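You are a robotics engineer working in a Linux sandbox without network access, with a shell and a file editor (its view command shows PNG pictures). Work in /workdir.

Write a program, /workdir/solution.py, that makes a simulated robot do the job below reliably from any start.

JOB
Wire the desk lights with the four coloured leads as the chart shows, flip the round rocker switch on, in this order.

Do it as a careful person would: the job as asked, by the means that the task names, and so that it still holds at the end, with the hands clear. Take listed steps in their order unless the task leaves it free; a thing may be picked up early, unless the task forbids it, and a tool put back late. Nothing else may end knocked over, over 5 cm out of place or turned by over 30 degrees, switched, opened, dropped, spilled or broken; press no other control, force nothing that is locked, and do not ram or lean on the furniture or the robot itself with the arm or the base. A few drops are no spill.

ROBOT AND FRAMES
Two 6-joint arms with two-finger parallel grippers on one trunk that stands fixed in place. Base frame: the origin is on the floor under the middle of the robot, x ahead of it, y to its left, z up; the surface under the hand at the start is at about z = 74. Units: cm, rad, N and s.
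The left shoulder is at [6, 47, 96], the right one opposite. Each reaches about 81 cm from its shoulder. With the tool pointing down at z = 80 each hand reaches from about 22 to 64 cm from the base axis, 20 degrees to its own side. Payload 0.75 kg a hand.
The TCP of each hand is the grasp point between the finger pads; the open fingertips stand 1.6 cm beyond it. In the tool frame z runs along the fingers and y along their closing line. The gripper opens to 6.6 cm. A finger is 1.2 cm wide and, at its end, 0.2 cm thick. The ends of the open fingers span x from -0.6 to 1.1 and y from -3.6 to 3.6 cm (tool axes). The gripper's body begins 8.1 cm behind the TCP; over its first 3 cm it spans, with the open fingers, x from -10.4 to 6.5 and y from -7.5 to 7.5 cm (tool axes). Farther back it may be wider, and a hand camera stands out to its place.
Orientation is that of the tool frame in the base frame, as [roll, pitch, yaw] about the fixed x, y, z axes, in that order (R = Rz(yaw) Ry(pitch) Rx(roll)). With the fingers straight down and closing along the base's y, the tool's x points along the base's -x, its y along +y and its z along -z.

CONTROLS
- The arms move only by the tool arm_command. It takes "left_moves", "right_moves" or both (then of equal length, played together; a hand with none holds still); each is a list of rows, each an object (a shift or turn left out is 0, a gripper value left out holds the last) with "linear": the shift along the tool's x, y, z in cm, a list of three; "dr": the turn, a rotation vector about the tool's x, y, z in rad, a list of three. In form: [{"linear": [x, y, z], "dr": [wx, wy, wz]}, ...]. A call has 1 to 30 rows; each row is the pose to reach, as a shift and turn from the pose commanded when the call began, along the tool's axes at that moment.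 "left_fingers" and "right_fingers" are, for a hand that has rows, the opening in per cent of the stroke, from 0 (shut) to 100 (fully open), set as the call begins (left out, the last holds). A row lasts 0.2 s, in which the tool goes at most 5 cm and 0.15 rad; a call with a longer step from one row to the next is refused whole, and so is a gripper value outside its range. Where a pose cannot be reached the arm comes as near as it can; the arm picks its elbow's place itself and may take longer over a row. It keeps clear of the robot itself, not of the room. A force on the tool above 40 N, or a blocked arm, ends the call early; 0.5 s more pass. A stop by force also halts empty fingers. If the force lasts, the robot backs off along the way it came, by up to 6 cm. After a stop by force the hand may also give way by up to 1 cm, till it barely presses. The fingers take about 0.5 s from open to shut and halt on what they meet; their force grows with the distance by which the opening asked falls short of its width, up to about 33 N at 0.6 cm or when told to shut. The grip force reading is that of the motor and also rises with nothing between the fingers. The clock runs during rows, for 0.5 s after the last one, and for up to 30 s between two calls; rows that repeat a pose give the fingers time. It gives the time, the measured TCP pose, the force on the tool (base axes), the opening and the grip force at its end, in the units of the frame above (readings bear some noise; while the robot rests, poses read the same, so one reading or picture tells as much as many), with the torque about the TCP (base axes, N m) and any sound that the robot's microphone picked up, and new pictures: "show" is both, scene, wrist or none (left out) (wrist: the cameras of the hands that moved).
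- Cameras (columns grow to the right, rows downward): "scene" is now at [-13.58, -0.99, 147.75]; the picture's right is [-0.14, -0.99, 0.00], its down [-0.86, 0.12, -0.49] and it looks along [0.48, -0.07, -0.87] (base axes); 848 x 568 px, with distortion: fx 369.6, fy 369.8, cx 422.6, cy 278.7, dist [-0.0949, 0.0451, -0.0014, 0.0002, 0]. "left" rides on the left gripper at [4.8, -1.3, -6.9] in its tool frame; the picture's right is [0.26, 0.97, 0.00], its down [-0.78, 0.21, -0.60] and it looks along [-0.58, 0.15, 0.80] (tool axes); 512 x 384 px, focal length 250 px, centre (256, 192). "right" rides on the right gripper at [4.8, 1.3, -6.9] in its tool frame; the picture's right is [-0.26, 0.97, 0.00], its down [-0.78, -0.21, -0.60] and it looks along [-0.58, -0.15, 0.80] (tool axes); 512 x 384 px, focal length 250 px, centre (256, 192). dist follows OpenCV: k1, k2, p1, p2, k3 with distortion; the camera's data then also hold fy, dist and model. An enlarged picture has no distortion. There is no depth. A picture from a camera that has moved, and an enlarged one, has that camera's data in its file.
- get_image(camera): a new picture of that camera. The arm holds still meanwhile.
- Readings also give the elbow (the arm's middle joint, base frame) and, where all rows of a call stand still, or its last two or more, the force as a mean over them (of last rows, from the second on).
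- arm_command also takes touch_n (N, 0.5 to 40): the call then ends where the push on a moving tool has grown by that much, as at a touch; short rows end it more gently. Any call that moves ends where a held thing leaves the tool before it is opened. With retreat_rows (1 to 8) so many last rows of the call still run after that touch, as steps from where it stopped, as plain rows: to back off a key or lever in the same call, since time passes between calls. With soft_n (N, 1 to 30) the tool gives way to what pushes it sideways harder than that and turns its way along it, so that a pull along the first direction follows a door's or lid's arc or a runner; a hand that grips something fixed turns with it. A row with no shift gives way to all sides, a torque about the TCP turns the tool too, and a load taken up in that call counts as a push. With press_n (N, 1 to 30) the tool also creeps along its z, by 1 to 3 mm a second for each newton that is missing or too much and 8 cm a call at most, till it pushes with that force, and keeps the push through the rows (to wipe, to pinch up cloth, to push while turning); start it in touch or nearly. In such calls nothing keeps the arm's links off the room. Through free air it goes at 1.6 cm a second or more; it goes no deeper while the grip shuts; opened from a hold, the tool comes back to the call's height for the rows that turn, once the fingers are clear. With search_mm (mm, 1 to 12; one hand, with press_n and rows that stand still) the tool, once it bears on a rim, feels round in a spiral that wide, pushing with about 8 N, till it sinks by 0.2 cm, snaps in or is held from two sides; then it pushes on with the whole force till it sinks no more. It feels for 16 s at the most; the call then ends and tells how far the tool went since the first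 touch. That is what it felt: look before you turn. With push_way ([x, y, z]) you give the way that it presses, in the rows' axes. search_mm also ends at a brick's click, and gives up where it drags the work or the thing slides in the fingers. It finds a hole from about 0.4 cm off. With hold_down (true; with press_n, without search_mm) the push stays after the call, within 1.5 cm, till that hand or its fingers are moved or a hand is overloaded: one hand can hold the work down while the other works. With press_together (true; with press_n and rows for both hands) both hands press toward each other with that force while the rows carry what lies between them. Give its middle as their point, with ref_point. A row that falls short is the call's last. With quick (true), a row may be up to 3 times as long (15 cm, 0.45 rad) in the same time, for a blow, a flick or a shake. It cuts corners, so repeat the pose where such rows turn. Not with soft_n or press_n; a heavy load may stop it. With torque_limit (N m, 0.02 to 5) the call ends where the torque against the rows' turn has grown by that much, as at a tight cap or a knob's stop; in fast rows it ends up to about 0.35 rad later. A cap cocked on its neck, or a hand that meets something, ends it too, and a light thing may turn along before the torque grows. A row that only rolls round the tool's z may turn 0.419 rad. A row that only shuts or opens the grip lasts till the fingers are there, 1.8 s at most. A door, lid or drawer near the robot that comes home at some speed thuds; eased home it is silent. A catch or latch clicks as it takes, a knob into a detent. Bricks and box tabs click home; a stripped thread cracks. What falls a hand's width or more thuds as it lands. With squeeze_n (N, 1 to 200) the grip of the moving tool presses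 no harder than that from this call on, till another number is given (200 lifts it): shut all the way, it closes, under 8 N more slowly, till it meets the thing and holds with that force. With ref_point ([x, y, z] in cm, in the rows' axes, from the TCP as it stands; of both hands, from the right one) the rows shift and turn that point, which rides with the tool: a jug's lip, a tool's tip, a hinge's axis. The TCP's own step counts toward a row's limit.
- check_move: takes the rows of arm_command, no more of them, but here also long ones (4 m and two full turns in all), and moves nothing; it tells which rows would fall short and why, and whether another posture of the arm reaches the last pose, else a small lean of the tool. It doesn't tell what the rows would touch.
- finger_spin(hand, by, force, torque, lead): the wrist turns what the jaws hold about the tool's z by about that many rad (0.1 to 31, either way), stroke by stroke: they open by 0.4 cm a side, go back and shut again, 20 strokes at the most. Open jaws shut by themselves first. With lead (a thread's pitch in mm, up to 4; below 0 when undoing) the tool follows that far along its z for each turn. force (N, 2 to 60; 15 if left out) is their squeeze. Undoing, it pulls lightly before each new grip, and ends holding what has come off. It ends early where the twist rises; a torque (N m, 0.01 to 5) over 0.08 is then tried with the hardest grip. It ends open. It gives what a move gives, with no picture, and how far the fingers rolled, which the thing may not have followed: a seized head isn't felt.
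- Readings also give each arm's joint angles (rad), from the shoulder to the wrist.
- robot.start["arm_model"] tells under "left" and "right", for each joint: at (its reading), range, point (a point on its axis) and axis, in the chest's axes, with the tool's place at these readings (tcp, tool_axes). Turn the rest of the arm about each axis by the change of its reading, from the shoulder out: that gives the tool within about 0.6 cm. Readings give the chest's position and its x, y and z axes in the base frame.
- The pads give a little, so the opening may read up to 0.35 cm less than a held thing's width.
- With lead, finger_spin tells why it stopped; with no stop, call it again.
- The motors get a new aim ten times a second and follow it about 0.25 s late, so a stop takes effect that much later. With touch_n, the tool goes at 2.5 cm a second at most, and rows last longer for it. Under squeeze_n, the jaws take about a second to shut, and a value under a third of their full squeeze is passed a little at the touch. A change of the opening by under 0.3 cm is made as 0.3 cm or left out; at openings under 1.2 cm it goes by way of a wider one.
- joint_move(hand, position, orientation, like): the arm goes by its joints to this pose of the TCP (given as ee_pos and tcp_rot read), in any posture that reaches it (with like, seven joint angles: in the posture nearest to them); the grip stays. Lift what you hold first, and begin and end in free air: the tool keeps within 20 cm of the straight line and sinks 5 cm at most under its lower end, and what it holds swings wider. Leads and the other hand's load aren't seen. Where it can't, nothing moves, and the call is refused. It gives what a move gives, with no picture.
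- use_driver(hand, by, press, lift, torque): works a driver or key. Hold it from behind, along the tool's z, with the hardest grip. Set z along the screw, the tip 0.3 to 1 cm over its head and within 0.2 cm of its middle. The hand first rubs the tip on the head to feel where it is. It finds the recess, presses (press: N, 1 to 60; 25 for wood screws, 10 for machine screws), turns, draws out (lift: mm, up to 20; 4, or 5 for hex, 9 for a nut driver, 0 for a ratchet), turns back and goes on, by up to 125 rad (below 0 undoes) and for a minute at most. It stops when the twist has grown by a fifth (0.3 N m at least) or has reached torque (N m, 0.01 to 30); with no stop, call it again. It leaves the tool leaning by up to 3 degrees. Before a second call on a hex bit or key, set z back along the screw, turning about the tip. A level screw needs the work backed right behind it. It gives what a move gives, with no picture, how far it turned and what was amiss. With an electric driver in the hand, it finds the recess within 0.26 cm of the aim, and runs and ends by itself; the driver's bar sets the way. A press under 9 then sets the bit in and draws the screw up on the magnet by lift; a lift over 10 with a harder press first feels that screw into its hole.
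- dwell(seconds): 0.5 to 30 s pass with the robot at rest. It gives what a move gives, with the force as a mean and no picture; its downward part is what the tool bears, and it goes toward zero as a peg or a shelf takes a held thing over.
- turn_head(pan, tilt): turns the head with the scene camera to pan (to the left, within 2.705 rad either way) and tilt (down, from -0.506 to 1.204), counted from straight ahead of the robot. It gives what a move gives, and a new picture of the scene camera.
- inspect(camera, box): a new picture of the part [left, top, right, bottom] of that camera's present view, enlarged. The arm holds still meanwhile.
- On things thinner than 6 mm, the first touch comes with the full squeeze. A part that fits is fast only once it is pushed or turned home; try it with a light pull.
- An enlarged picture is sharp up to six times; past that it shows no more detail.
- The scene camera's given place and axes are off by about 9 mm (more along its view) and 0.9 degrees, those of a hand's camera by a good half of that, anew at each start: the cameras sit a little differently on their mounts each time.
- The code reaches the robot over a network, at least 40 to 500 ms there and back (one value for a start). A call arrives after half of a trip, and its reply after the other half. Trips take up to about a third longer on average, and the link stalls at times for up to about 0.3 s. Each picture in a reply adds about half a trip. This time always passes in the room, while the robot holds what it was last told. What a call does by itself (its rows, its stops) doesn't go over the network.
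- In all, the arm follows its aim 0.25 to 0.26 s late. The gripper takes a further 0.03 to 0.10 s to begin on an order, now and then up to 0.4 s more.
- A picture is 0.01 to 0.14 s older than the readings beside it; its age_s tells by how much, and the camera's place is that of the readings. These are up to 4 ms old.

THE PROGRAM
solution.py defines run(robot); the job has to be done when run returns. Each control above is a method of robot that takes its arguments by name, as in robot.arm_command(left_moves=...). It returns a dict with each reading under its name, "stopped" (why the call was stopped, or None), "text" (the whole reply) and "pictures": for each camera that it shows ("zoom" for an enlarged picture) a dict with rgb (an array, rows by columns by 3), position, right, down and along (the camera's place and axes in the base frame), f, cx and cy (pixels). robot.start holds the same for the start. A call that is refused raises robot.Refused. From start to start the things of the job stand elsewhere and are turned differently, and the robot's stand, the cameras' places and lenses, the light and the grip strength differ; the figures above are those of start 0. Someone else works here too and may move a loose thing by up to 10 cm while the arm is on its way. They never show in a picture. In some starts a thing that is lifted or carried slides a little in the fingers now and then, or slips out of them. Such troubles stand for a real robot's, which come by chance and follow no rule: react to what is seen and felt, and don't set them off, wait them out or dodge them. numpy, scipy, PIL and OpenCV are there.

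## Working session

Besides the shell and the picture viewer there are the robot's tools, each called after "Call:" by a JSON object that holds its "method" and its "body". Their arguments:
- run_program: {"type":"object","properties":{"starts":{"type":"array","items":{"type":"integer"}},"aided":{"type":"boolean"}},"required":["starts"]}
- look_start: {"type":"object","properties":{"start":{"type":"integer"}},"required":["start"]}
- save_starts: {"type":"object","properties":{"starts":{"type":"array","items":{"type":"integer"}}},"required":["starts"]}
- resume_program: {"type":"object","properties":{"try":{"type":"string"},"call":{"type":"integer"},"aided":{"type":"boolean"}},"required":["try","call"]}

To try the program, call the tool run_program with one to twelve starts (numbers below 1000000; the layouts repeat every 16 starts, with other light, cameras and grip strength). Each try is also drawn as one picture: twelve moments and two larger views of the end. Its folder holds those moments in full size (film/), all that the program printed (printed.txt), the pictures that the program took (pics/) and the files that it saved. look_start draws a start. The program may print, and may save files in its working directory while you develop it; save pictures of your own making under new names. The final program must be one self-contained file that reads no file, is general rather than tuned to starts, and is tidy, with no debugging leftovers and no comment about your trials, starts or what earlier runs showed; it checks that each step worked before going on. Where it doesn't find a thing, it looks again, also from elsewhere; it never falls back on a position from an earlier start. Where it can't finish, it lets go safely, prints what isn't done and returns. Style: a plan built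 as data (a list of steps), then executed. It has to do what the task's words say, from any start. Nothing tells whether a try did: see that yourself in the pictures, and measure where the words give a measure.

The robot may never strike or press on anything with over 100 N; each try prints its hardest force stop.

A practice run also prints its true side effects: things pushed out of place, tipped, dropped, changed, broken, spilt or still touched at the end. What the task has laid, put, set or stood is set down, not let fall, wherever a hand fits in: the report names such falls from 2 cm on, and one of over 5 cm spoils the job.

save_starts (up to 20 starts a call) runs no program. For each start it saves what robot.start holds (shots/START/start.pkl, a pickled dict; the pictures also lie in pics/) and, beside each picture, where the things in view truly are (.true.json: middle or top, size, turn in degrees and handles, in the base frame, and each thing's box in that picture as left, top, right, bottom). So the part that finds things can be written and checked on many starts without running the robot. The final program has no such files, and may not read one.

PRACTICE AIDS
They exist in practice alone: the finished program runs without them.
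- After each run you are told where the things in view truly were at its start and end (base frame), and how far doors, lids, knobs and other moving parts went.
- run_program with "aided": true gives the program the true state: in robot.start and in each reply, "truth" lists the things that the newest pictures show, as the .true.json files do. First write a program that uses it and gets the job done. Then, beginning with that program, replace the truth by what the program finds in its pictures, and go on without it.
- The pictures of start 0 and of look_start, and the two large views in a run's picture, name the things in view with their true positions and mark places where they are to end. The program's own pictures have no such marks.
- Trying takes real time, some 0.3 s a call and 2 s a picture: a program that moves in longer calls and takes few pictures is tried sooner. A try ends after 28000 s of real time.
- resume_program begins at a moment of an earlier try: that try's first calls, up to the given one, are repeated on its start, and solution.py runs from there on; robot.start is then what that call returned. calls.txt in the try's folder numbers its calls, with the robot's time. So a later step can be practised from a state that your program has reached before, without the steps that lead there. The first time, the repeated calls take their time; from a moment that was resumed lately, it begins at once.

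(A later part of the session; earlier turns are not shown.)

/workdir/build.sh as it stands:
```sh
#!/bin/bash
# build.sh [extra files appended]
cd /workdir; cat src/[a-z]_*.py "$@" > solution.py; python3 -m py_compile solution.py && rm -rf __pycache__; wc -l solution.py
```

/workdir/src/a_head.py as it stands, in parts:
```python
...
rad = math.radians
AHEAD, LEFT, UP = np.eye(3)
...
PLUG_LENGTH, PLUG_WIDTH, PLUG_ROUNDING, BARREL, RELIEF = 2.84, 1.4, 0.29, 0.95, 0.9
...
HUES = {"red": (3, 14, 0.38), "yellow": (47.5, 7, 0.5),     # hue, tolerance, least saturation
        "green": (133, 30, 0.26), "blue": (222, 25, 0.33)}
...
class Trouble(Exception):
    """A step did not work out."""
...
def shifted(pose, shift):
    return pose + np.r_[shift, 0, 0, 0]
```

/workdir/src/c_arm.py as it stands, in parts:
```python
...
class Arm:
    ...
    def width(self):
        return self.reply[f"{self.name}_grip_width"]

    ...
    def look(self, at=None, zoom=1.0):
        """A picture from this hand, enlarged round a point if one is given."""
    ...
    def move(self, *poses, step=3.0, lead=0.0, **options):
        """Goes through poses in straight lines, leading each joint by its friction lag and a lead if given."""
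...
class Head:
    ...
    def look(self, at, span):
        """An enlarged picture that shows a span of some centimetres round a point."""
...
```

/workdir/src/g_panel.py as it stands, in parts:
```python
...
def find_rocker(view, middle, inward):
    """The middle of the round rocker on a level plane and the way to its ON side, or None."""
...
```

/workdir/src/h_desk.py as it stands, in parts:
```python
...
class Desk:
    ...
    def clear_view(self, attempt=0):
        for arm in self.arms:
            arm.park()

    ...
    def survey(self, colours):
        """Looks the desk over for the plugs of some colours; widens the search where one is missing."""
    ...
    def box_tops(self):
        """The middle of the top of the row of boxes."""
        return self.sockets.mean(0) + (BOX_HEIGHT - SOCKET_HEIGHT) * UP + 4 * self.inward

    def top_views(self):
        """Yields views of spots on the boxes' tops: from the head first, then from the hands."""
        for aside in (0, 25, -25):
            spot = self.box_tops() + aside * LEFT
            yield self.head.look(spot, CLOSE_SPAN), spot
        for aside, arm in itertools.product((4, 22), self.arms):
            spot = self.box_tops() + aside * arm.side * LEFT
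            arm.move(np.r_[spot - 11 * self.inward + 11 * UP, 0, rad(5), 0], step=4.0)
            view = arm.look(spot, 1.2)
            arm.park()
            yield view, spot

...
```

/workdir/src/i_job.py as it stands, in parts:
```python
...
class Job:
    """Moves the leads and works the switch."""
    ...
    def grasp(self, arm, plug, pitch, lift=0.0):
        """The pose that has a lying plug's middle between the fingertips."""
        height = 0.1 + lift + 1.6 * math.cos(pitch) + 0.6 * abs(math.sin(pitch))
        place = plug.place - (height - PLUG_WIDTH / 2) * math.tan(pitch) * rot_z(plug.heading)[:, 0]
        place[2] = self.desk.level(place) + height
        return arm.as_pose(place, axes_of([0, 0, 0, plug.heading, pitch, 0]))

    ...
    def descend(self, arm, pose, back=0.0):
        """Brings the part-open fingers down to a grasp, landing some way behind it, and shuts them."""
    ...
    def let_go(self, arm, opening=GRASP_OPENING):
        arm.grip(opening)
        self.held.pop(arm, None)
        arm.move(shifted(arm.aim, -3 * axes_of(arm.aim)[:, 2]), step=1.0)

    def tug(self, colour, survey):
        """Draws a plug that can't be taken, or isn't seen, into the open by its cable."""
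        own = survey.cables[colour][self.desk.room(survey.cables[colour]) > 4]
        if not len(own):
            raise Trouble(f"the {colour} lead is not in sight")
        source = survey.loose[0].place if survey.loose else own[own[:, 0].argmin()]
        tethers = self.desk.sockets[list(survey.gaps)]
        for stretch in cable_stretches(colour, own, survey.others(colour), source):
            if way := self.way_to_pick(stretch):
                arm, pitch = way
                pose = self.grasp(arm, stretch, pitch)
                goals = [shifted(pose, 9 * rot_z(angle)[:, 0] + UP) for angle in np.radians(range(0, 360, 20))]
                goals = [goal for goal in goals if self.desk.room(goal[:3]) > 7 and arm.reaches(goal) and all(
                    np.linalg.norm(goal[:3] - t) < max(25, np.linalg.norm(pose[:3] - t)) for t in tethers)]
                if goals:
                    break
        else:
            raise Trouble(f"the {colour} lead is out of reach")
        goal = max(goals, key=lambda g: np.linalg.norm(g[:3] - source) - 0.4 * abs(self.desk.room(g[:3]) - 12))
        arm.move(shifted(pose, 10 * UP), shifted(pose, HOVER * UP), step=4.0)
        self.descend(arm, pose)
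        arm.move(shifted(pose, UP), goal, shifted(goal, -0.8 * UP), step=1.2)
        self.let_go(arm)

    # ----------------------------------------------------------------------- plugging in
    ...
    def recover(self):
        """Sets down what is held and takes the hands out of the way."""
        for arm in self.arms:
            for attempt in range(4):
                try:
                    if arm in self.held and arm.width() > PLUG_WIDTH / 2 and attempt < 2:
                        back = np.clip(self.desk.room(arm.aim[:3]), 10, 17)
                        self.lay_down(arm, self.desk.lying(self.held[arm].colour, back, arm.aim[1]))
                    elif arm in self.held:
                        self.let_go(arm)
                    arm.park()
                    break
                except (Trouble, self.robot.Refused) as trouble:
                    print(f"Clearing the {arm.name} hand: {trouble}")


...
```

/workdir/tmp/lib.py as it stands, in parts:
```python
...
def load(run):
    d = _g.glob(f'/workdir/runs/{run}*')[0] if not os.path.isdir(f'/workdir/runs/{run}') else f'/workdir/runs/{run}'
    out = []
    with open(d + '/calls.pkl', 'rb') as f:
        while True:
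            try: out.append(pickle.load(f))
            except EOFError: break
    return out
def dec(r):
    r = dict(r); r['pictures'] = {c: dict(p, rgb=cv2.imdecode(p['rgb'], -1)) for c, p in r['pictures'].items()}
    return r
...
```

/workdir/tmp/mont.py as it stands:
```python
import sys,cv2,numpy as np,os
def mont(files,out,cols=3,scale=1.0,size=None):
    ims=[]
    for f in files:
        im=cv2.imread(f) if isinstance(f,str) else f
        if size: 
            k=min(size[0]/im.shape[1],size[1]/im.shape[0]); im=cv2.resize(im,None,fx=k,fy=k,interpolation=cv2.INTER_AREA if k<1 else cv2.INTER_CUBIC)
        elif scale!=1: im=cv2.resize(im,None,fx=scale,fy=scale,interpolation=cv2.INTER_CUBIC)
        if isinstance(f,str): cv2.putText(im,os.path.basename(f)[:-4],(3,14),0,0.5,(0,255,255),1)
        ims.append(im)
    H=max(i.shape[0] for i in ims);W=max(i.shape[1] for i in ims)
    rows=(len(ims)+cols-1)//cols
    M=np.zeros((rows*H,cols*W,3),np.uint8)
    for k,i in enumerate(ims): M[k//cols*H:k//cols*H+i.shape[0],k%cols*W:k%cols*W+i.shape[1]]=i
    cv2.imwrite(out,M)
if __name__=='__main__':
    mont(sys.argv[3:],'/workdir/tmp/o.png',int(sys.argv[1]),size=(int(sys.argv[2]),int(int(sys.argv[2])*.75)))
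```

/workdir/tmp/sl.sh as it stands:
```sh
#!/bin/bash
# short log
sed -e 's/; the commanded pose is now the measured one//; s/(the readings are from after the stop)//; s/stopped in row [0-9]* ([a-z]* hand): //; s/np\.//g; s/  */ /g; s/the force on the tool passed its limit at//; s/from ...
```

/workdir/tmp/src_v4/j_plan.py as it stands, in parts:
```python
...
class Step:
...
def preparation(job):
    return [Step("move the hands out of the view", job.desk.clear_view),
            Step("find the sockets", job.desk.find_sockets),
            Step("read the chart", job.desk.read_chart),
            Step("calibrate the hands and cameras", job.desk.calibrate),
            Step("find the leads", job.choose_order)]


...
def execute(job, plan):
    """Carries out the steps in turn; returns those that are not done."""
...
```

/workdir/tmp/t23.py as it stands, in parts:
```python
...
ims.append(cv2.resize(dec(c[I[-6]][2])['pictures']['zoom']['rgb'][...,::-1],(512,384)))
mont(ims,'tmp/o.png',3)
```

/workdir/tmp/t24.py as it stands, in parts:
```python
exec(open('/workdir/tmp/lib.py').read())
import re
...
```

Call:
{"method": "run_program", "body": {"starts": [2,9], "aided": true}}

```text
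start 2: the program ran to its end; ended at 139 s after 132 calls; force stops 0; side effects: none; picture: runs/023_start2/film.png
truly, at the start (base frame, cm): blue lead middle [31.7, -11.9, 74.3]; blue plug middle [44.3, -9.7, 74.7], turned -95.0 degrees; blue plug middle [43.8, -16.1, 74.7], turned -95.0 degrees; red lead middle [29.3, 8.0, 74.3]; red plug middle [42.1, 7.9, 74.7], turned -105.0 degrees; red plug middle [40.4, 1.7, 74.7], turned -105.0 degrees; green lead middle [28.6, -36.9, 74.3]; green plug middle [39.8, -30.7, 74.7], turned -76.0 degrees; green plug middle [41.3, -36.9, 74.7], turned -76.0 degrees; yellow lead middle [32.2, 34.3, 74.3]; yellow plug middle [44.4, 30.8, 74.7], turned -120.0 degrees; yellow plug middle [41.2, 25.3, 74.7], turned -120.0 degrees; round rocker switch middle [56.8, -3.5, 79.0], turned to -10.0 degrees (shut -10.0, open 10.0); wiring chart middle [70.1, 1.5, 87.3], turned -90.0 degrees
truly, at the end (base frame, cm): blue lead middle [31.7, -11.8, 74.3]; blue plug middle [44.3, -9.7, 74.7], turned -95.0 degrees; blue plug middle [43.9, -16.1, 74.7], turned -97.0 degrees; red lead middle [29.3, 8.0, 74.3]; red plug middle [42.1, 7.9, 74.7], turned -105.0 degrees; red plug middle [40.4, 1.7, 74.7], turned -105.0 degrees; green lead middle [28.6, -36.9, 74.3]; green plug middle [39.8, -30.7, 74.7], turned -76.0 degrees; green plug middle [41.3, -36.9, 74.7], turned -76.0 degrees; yellow lead middle [32.2, 34.3, 74.3]; yellow plug middle [44.4, 30.8, 74.7], turned -120.0 degrees; yellow plug middle [41.2, 25.3, 74.7], turned -120.0 degrees; round rocker switch middle [56.8, -3.5, 79.0], turned to -10.0 degrees (shut -10.0, open 10.0); wiring chart middle [70.1, 1.5, 87.3], turned -90.0 degrees; hinge tub middle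 [64.5, 55.0, 77.4], turned -90.0 degrees
truly, parts that move: round rocker switch turns from -10 (shut) to 10 (open) degrees: -10 at the start, -10 to -10 on the way, -10 at the end
real 128

start 9: the program ran to its end; ended at 365 s after 253 calls; force stops 0; side effects: none; picture: runs/023_start9/film.png
truly, at the start (base frame, cm): blue lead middle [33.5, -8.5, 74.3]; blue plug middle [46.3, -7.8, 74.7], turned -101.0 degrees; blue plug middle [45.0, -14.1, 74.7], turned -101.0 degrees; red lead middle [36.3, 7.3, 74.3]; red plug middle [49.0, 9.0, 74.7], turned -97.0 degrees; red plug middle [48.2, 2.6, 74.7], turned -97.0 degrees; green lead middle [36.1, -24.9, 74.3]; green plug middle [48.8, -23.3, 74.7], turned -98.0 degrees; green plug middle [47.9, -29.7, 74.7], turned -98.0 degrees; yellow lead middle [30.3, 32.1, 74.3]; yellow plug middle [43.0, 34.0, 74.7], turned -96.0 degrees; yellow plug middle [42.3, 27.6, 74.7], turned -96.0 degrees; round rocker switch middle [56.8, 1.5, 79.0], turned to -10.0 degrees (shut -10.0, open 10.0); wiring chart middle [70.1, 6.5, 87.3], turned -90.0 degrees; try square middle [72.6, 43.6, 74.7], turned -85.0 degrees
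truly, at the end (base frame, cm): blue lead middle [38.8, 30.0, 75.0]; blue plug middle [51.4, 37.0, 76.3], turned -90.0 degrees; blue plug middle [51.4, 23.8, 76.4], turned -90.0 degrees; red lead middle [36.3, 7.3, 74.3]; red plug middle [49.0, 9.0, 74.7], turned -97.0 degrees; red plug middle [48.2, 2.6, 74.7], turned -97.0 degrees; green lead middle [36.1, -24.9, 74.3]; green plug middle [48.8, -23.3, 74.7], turned -98.0 degrees; green plug middle [47.9, -29.7, 74.7], turned -98.0 degrees; yellow lead middle [30.4, 32.1, 74.3]; yellow plug middle [43.0, 34.0, 74.7], turned -96.0 degrees; yellow plug middle [42.3, 28.0, 74.7], turned -94.0 degrees; round rocker switch middle [56.8, 1.5, 79.0], turned to -10.0 degrees (shut -10.0, open 10.0); hinge tub middle [64.5, 60.0, 77.4], turned -90.0 degrees
truly, parts that move: round rocker switch turns from -10 (shut) to 10 (open) degrees: -10 at the start, -10 to -10 on the way, -10 at the end
real 466
```

```bash
cd /workdir && for r in $(ls runs | grep ^023); do echo == $r; tmp/sl.sh $r 260 | grep -v 'yielding\|landing_for\|measure_hold' | sed 's/array//g; s/ fit 0\.[0-9]*//g' | cut -c1-230; done
```

```text
== 023_start2
T sockets 1 8
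T ('blue', 'blue', 'yellow', 'green', 'yellow', 'red', 'green', 'red')
T sockets 2 8
T ('blue', 'blue', 'yellow', 'green', 'yellow', 'red', 'green', 'red')
[66] calibrate -> {'right': 304, 'scene': 275, 'left': 600}
[75] survey -> <red [42.03 7.54] -10> <red [40.31 1.45] -10> <yellow [44.75 30.36] -30> <yellow [41.46 24.83] -30> <green [ 39.15 -30.89] 10> <green [ 40.68 -37.06] 10> <blue [ 43.48 -16.46] -10> <
[75] choose_order -> (('blue', 'green', 'red', 'yellow'), ([ 53.25, 31.47, 76.68, 52.18, -37.34, 76.98]))
T rocker scene (([56.45, -4.1 , 79.07]), ([-0.02, -1. , 0. ]))
T rocker scene None
T rocker scene None
T rocker left None
T rocker right (([56.36, -3.95, 79.07]), ([-0.02, -1. , 0. ]))
T rocker left None
T rocker right None
T views 1 scene ['<yellow [41.46 24.83] -30>', '<yellow [44.79 30.27] -30>', '<green [ 40.69 -37.06] 10>', '<green [ 39.21 -30.91] 10>', '<blue [ 43.48 -16.46] -10>', '<blue [ 43.98 -10.11] -10>', '<red [41
T views 2 scene []
T views 3 scene ['<green [ 40.64 -37.02] 10>']
T views 4 left ['<yellow [41.53 24.95] -30>', '<yellow [44.72 30.4] -30>', '<red [42.1 7.63] -10>', '<red [40.29 1.47] -20>']
T views 5 right ['<blue [ 43.23 -16.43] -10>', '<blue [ 43.9 -10.09] -10>', '<green [ 40.58 -37.04] 10>', '<green [ 39.12 -30.91] 10>', '<red [40.09 1.28] -10>']
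[125] survey -> <blue [ 43.48 -16.46] -10> <blue [ 43.98 -10.11] -10> gaps {}
[125] tug blue
[131] grip -> 0 width 0.22 miss [-0. -0.07 -0.05]
 [call 132] STOP the held thing left the tool
Traceback (most recent call last):
 File "solution.py", line 1668, in run
 try: _run(_R[0])
 ~~~~^^^^^^^
 File "solution.py", line 1686, in _test
 job.tug(colour, d.survey([colour]))
 ~~~~~~~^^^^^^^^^^^^^^^^^^^^^^^^^^^^
 File "solution.py", line 1638, in g
 r = f(*a, **k)
 File "solution.py", line 1309, in tug
 arm.move(shifted(pose, UP), goal, shifted(goal, -0.8 * UP), step=1.2)
 ~~~~~~~~^^^^^^^^^^^^^^^^^^^^^^^^^^^^^^^^^^^^^^^^^^^^^^^^^^^^^^^^^^^^^
 File "solution.py", line 370, in move
 self.send(self.spaced(rows), **options)
 ~~~~~~~~~^^^^^^^^^^^^^^^^^^^^^^^^^^^^^^
 File "solution.py", line 333, in send
 raise Trouble(self.reply["stopped"])
<run_path>.Trouble: the held thing left the tool
== 023_start9
T sockets 1 8
T ('blue', 'blue', 'yellow', 'green', 'yellow', 'red', 'green', 'red')
T sockets 2 8
T ('blue', 'blue', 'yellow', 'green', 'yellow', 'red', 'green', 'red')
[66] calibrate -> {'right': 362, 'scene': 351, 'left': 357}
[75] survey -> <red [48.23 8.88] -10> <red [47.43 2.52] -10> <yellow [42.34 33.9] -10> <yellow [41.67 27.51] -10> <green [ 47.04 -29.77] -10> <green [ 47.94 -23.47] -10> <blue [ 44.19 -14.19] -10> 
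[75] choose_order -> (('blue', 'green', 'red', 'yellow'), ([ 52.27, 36.93, 76.33, 52.03, -32.1 , 76.42]))
T rocker scene (([55.84, 1.34, 78.62]), ([-0., -1., 0.]))
T rocker scene None
T rocker scene None
T rocker left None
T rocker right (([56.06, 1.44, 78.62]), ([ 0., 1., -0.]))
T rocker left None
T rocker right None
T views 1 scene ['<blue [ 44.17 -14.2] -10>', '<blue [45.43 -7.85] -10>', '<green [ 47.04 -29.77] -10>', '<red [48.23 8.88] -10>', '<green [ 47.94 -23.47] -10>', '<red [47.43 2.52] -10>', '<yellow [42.34 33
T views 2 scene []
T views 3 scene []
T views 4 left ['<yellow [41.71 27.68] -10>', '<red [47.57 2.6] -10>', '<red [48.38 8.95] -10>', '<yellow [42.41 34.02] -10>']
T views 5 right ['<blue [ 44.21 -14.22] -10>', '<blue [45.46 -8.01] -10>', '<red [47.43 2.4] -10>', '<green [ 46.98 -29.78] -10>', '<green [ 47.87 -23.48] -10>']
[125] survey -> <blue [ 44.17 -14.2] -10> <blue [45.43 -7.85] -10> gaps {}
[125] tug blue
[131] grip -> 0 width 0.27 miss [ 0.03 -0.11 0.01]
[140] survey -> <blue [37.47 -8.64] -10> <blue [45.43 -7.95] -10> gaps {}
[140] pick right <blue [37.47 -8.64] -10> 0.35
[147] grip -> 0 width 1.27 miss [-0.15 -0.15 0.03]
[148] hoist right over [36.12 -6.51] tail [38.16 10.4 ]
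[151] lay_down right <blue [37.52 -8.64] 0>
[156] grip -> 4.8 width 4.63 miss [-0.11 0.46 -0.04]
[163] survey -> <blue [35.66 7.58] 60> <blue [37.92 -8.68] 10> gaps {}
[163] pick left <blue [35.66 7.58] 60> 0.26
[170] grip -> 0 width 1.27 miss [ 0.04 0.05 -0.07]
[171] hoist left over [33.22 -4.18] tail [47.16 16.4 ]
[174] insert left 0
[182] seek 4 miss [-0.05 -0.07 0.01] pose [-0. 11. 0.]
[183] seek -> True went [0.48, 0.02, 0.03] pose [-1. 10. 0.] t 275.8
[191] survey -> <blue [41.91 25.46] -40> gaps {0: 0.03}
[191] pick left <blue [41.91 25.46] -40> 0.26
[199] grip -> 0 width 1.27 miss [-0.12 0.18 -0.04]
[200] insert left 1
[207] seek 4 miss [ 0.02 0.05 -0. ] pose [-0. 17. 0.]
[208] seek -> True went [0.66, -0.01, 0.12] pose [-1. 16. 1.] t 307.7
[216] survey -> gaps {0: 0.03, 1: 0.03}
[219] survey -> gaps {0: 0.03, 1: 0.03}
[219] push_home 0 0.03
[225] grip -> 0 width 1.3 miss [-0.02 0.01 -0.11]
[236] push -> False [-5.9, 1.1, 2.9] tip [51.23 36.8 76.46]
 [call 237] heard: pop
[237] insert left 0
[244] seek 4 miss [-0.02 -0. -0.04] pose [-0. 17. 0.]
[245] seek -> True went [0.43, 0.01, 0.03] pose [-1. 16. 0.] t 357.1
[253] survey -> gaps {0: 0.06, 1: 0.04}
```

```bash
cd /workdir && cat > tmp/t25.py <<'E'
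exec(open('/workdir/tmp/lib.py').read())
ims=[]
for run in ('023_start2','023_start9'):
    c=load(run)
    for i,(n,kw,r) in enumerate(c):
        if 76<i<102 and n=='inspect' and kw['camera']!='scene':
            im=cv2.resize(dec(r)['pictures']['zoom']['rgb'][...,::-1],(384,288)); cv2.putText(im,f"{i} {kw['camera']}",(3,15),0,0.5,(255,255,255),2); ims.append(im)
mont(ims,'tmp/o.png',4)
E
python3 tmp/t25.py
```

```text
(no output)
```

View /workdir/tmp/o.png

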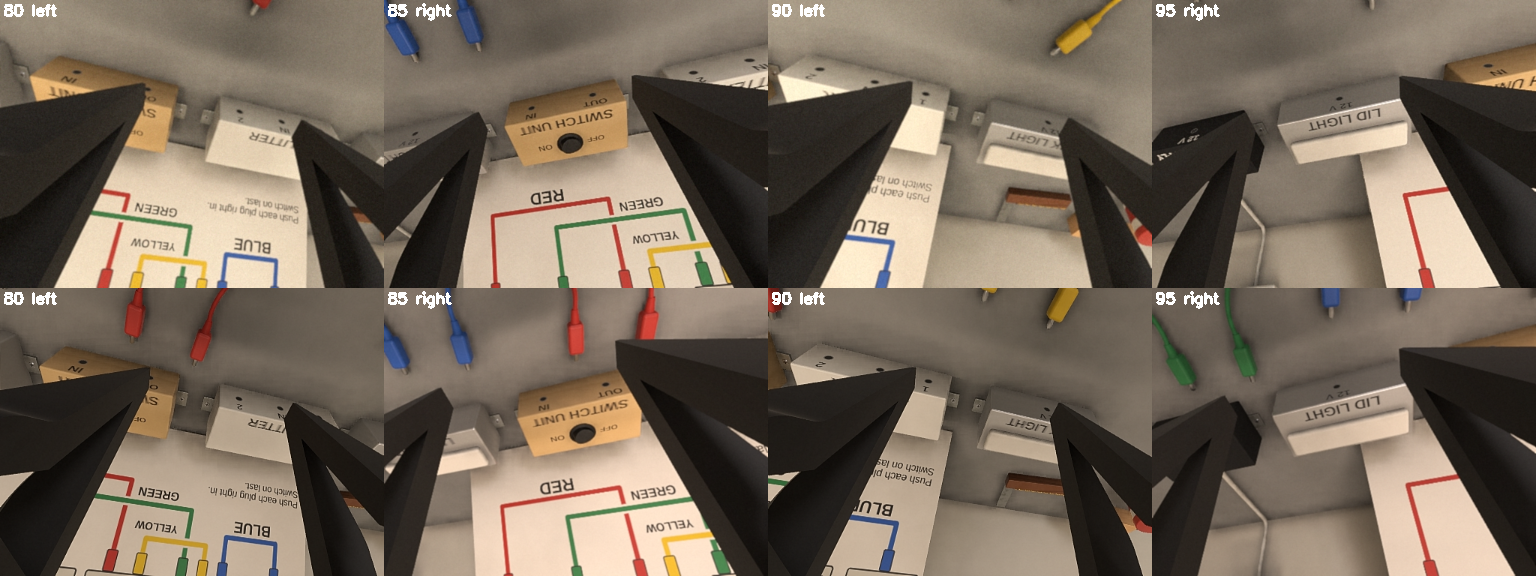

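```bash
cd /workdir && python3 - <<'E'
def sub(p,a,b):
    s=open(p).read(); assert s.count(a)==1,(p,a); open(p,'w').write(s.replace(a,b))
sub('src/h_desk.py','''        for aside, arm in itertools.product((4, 22), self.arms):
            spot = self.box_tops() + aside * arm.side * LEFT
            arm.move(np.r_[spot - 11 * self.inward + 11 * UP, 0, rad(5), 0], step=4.0)
            view = arm.look(spot, 1.2)
''','''        for aside, arm in itertools.product((3, 12, 21), self.arms):
            spot = self.box_tops() + aside * arm.side * LEFT
            arm.move(np.r_[spot - 5 * self.inward + 9 * UP, 0, rad(10), 0], step=4.0)
            view = arm.look(spot, 1.6)
''')
sub('src/i_job.py','pose = self.grasp(arm, stretch, pitch)','pose = self.grasp(arm, stretch, pitch, -0.2)')
E
cat > tmp/exp2.py <<'E'
def _test(robot):
    job = Job(robot); d = job.desk; execute(job, preparation(job))
    for view, spot in d.top_views(): print('T rocker', view.camera, find_rocker(view, spot, d.inward))
    for colour in HUES:
        execute(job, [Step('tug', lambda a: job.tug(colour, d.survey([colour])), 1)])
    d.clear_view()
_run = _test
E
./build.sh tmp/dev.py tmp/trace.py tmp/exp2.py
```

```text
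1679 solution.py
```

Call:
{"method": "run_program", "body": {"starts": [2,9], "aided": true}}

```text
start 2: the program ran to its end; ended at 203 s after 160 calls; force stops 0; side effects: none; picture: runs/024_start2/film.png
truly, at the start (base frame, cm): blue lead middle [31.7, -11.9, 74.3]; blue plug middle [44.3, -9.7, 74.7], turned -95.0 degrees; blue plug middle [43.8, -16.1, 74.7], turned -95.0 degrees; red lead middle [29.3, 8.0, 74.3]; red plug middle [42.1, 7.9, 74.7], turned -105.0 degrees; red plug middle [40.4, 1.7, 74.7], turned -105.0 degrees; green lead middle [28.6, -36.9, 74.3]; green plug middle [39.8, -30.7, 74.7], turned -76.0 degrees; green plug middle [41.3, -36.9, 74.7], turned -76.0 degrees; yellow lead middle [32.2, 34.3, 74.3]; yellow plug middle [44.4, 30.8, 74.7], turned -120.0 degrees; yellow plug middle [41.2, 25.3, 74.7], turned -120.0 degrees; round rocker switch middle [56.8, -3.5, 79.0], turned to -10.0 degrees (shut -10.0, open 10.0); wiring chart middle [70.1, 1.5, 87.3], turned -90.0 degrees
truly, at the end (base frame, cm): blue lead middle [29.3, -9.6, 74.3]; blue plug middle [39.8, -2.4, 74.7], turned -85.0 degrees; blue plug middle [43.8, -16.1, 74.7], turned -96.0 degrees; red lead middle [28.3, 11.9, 74.3]; red plug middle [40.3, 15.7, 74.7], turned -102.0 degrees; red plug middle [40.4, 1.8, 74.7], turned -111.0 degrees; green lead middle [28.6, -36.8, 74.3]; green plug middle [39.8, -30.6, 74.7], turned -77.0 degrees; green plug middle [41.3, -36.9, 74.7], turned -76.0 degrees; yellow lead middle [29.5, 37.9, 74.3]; yellow plug middle [44.4, 30.8, 74.7], turned -120.0 degrees; yellow plug middle [34.6, 31.1, 74.7], turned -115.0 degrees; round rocker switch middle [56.8, -3.5, 79.0], turned to -10.0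 degrees (shut -10.0, open 10.0); hinge tub middle [64.5, 55.0, 77.4], turned -90.0 degrees
truly, parts that move: round rocker switch turns from -10 (shut) to 10 (open) degrees: -10 at the start, -10 to -10 on the way, -10 at the end
real 198

start 9: the program ran to its end; ended at 213 s after 164 calls; force stops 0; side effects: none; picture: runs/024_start9/film.png
truly, at the start (base frame, cm): blue lead middle [33.5, -8.5, 74.3]; blue plug middle [46.3, -7.8, 74.7], turned -101.0 degrees; blue plug middle [45.0, -14.1, 74.7], turned -101.0 degrees; red lead middle [36.3, 7.3, 74.3]; red plug middle [49.0, 9.0, 74.7], turned -97.0 degrees; red plug middle [48.2, 2.6, 74.7], turned -97.0 degrees; green lead middle [36.1, -24.9, 74.3]; green plug middle [48.8, -23.3, 74.7], turned -98.0 degrees; green plug middle [47.9, -29.7, 74.7], turned -98.0 degrees; yellow lead middle [30.3, 32.1, 74.3]; yellow plug middle [43.0, 34.0, 74.7], turned -96.0 degrees; yellow plug middle [42.3, 27.6, 74.7], turned -96.0 degrees; round rocker switch middle [56.8, 1.5, 79.0], turned to -10.0 degrees (shut -10.0, open 10.0); wiring chart middle [70.1, 6.5, 87.3], turned -90.0 degrees; try square middle [72.6, 43.6, 74.7], turned -85.0 degrees
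truly, at the end (base frame, cm): blue lead middle [30.5, -4.6, 74.3]; blue plug middle [46.3, -7.8, 74.7], turned -101.0 degrees; blue plug middle [38.0, -8.5, 74.7], turned -101.0 degrees; red lead middle [33.8, 9.8, 74.3]; red plug middle [44.6, 16.7, 74.7], turned -84.0 degrees; red plug middle [48.2, 2.7, 74.7], turned -100.0 degrees; green lead middle [33.0, -22.3, 74.3]; green plug middle [48.8, -23.3, 74.7], turned -97.0 degrees; green plug middle [40.9, -24.2, 74.7], turned -87.0 degrees; yellow lead middle [31.2, 29.2, 74.3]; yellow plug middle [43.0, 34.0, 74.7], turned -96.0 degrees; yellow plug middle [43.8, 19.0, 74.7], turned -114.0 degrees; round rocker switch middle [56.8, 1.5, 79.0], turned to -10.0 degrees (shut -10.0, open 10.0); hinge tub middle [64.5, 60.0, 77.4], turned -90.0 degrees
truly, parts that move: round rocker switch turns from -10 (shut) to 10 (open) degrees: -10 at the start, -10 to -10 on the way, -10 at the end
real 210
```

```bash
cd /workdir && for r in $(ls runs | grep ^024); do echo == $r; tmp/sl.sh $r 260 | grep -v 'yielding\|landing_for\|measure_hold\|survey\|choose\|scene None' | sed 's/array//g; s/ fit 0\.[0-9]*//g' | cut -c1-130; done
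```

```text
== 024_start2
[57] calibrate -> {'scene': 242, 'left': 762, 'right': 273}
T rocker scene (([56.55, -4.06, 78.93]), ([-0.01, -1. , 0. ]))
T rocker left None
T rocker right (([56.99, -4.01, 78.93]), ([-0.01, -1. , 0. ]))
T rocker left None
T rocker right None
T rocker left None
T rocker right None
[102] tug red
[108] grip -> 0 width 0.28 miss [-0.39 -0.35 -0.08]
[117] tug yellow
[123] grip -> 0 width 0.25 miss [-0.12 0.12 -0.08]
[132] tug green
[139] grip -> 0 width 0.0 miss [-0.25 -0.08 -0.4 ]
[148] tug blue
[154] grip -> 0 width 0.28 miss [-0.11 0.02 -0.02]
== 024_start9
[57] calibrate -> {'right': 342, 'left': 486, 'scene': 292}
T rocker scene (([55.84, 1.37, 78.61]), ([-0., -1., 0.]))
T rocker left None
T rocker right (([56.24, 1.42, 78.61]), ([-0., -1., 0.]))
T rocker left None
T rocker right None
T rocker left None
T rocker right None
[102] tug red
[110] grip -> 0 width 0.25 miss [-0.28 0.18 -0.31]
[119] tug yellow
[125] grip -> 0 width 0.59 miss [-0.14 0.29 -0.16]
[134] tug green
[141] grip -> 0 width 0.29 miss [-0.2 -0.24 -0.3 ]
[150] tug blue
[158] grip -> 0 width 0.26 miss [-0.14 -0.17 -0.21]
```

```bash
cd /workdir && python3 - <<'E'
def sub(p,a,b):
    s=open(p).read(); assert s.count(a)==1,(p,a); open(p,'w').write(s.replace(a,b))
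sub('src/i_job.py','''        self.descend(arm, pose)
        arm.move(shifted(pose, UP), goal,''','''        self.descend(arm, pose)
        if arm.width() < 0.1:
            raise Trouble(f"the fingers missed the {colour} cable")
        arm.move(shifted(pose, UP), goal,''')
sub('src/i_job.py','''                    elif arm in self.held:
                        self.let_go(arm)
''','''                    elif arm in self.held or arm.width() < PLUG_WIDTH + 0.6:
                        self.let_go(arm)
''')
E
sed -n '/def recover/,/^def usual/p' src/i_job.py; rm -rf tmp/src_v5; cp -r src tmp/src_v5; ./build.sh tmp/dev.py tmp/trace.py
```

```text
    def recover(self):
        """Sets down what is held and takes the hands out of the way."""
        for arm in self.arms:
            for attempt in range(4):
                try:
                    if arm in self.held and arm.width() > PLUG_WIDTH / 2 and attempt < 2:
                        back = np.clip(self.desk.room(arm.aim[:3]), 10, 17)
                        self.lay_down(arm, self.desk.lying(self.held[arm].colour, back, arm.aim[1]))
                    elif arm in self.held or arm.width() < PLUG_WIDTH + 0.6:
                        self.let_go(arm)
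                    arm.park()
                    break
                except (Trouble, self.robot.Refused) as trouble:
                    print(f"Clearing the {arm.name} hand: {trouble}")


def usual_hold(pitch):
1674 solution.py
```

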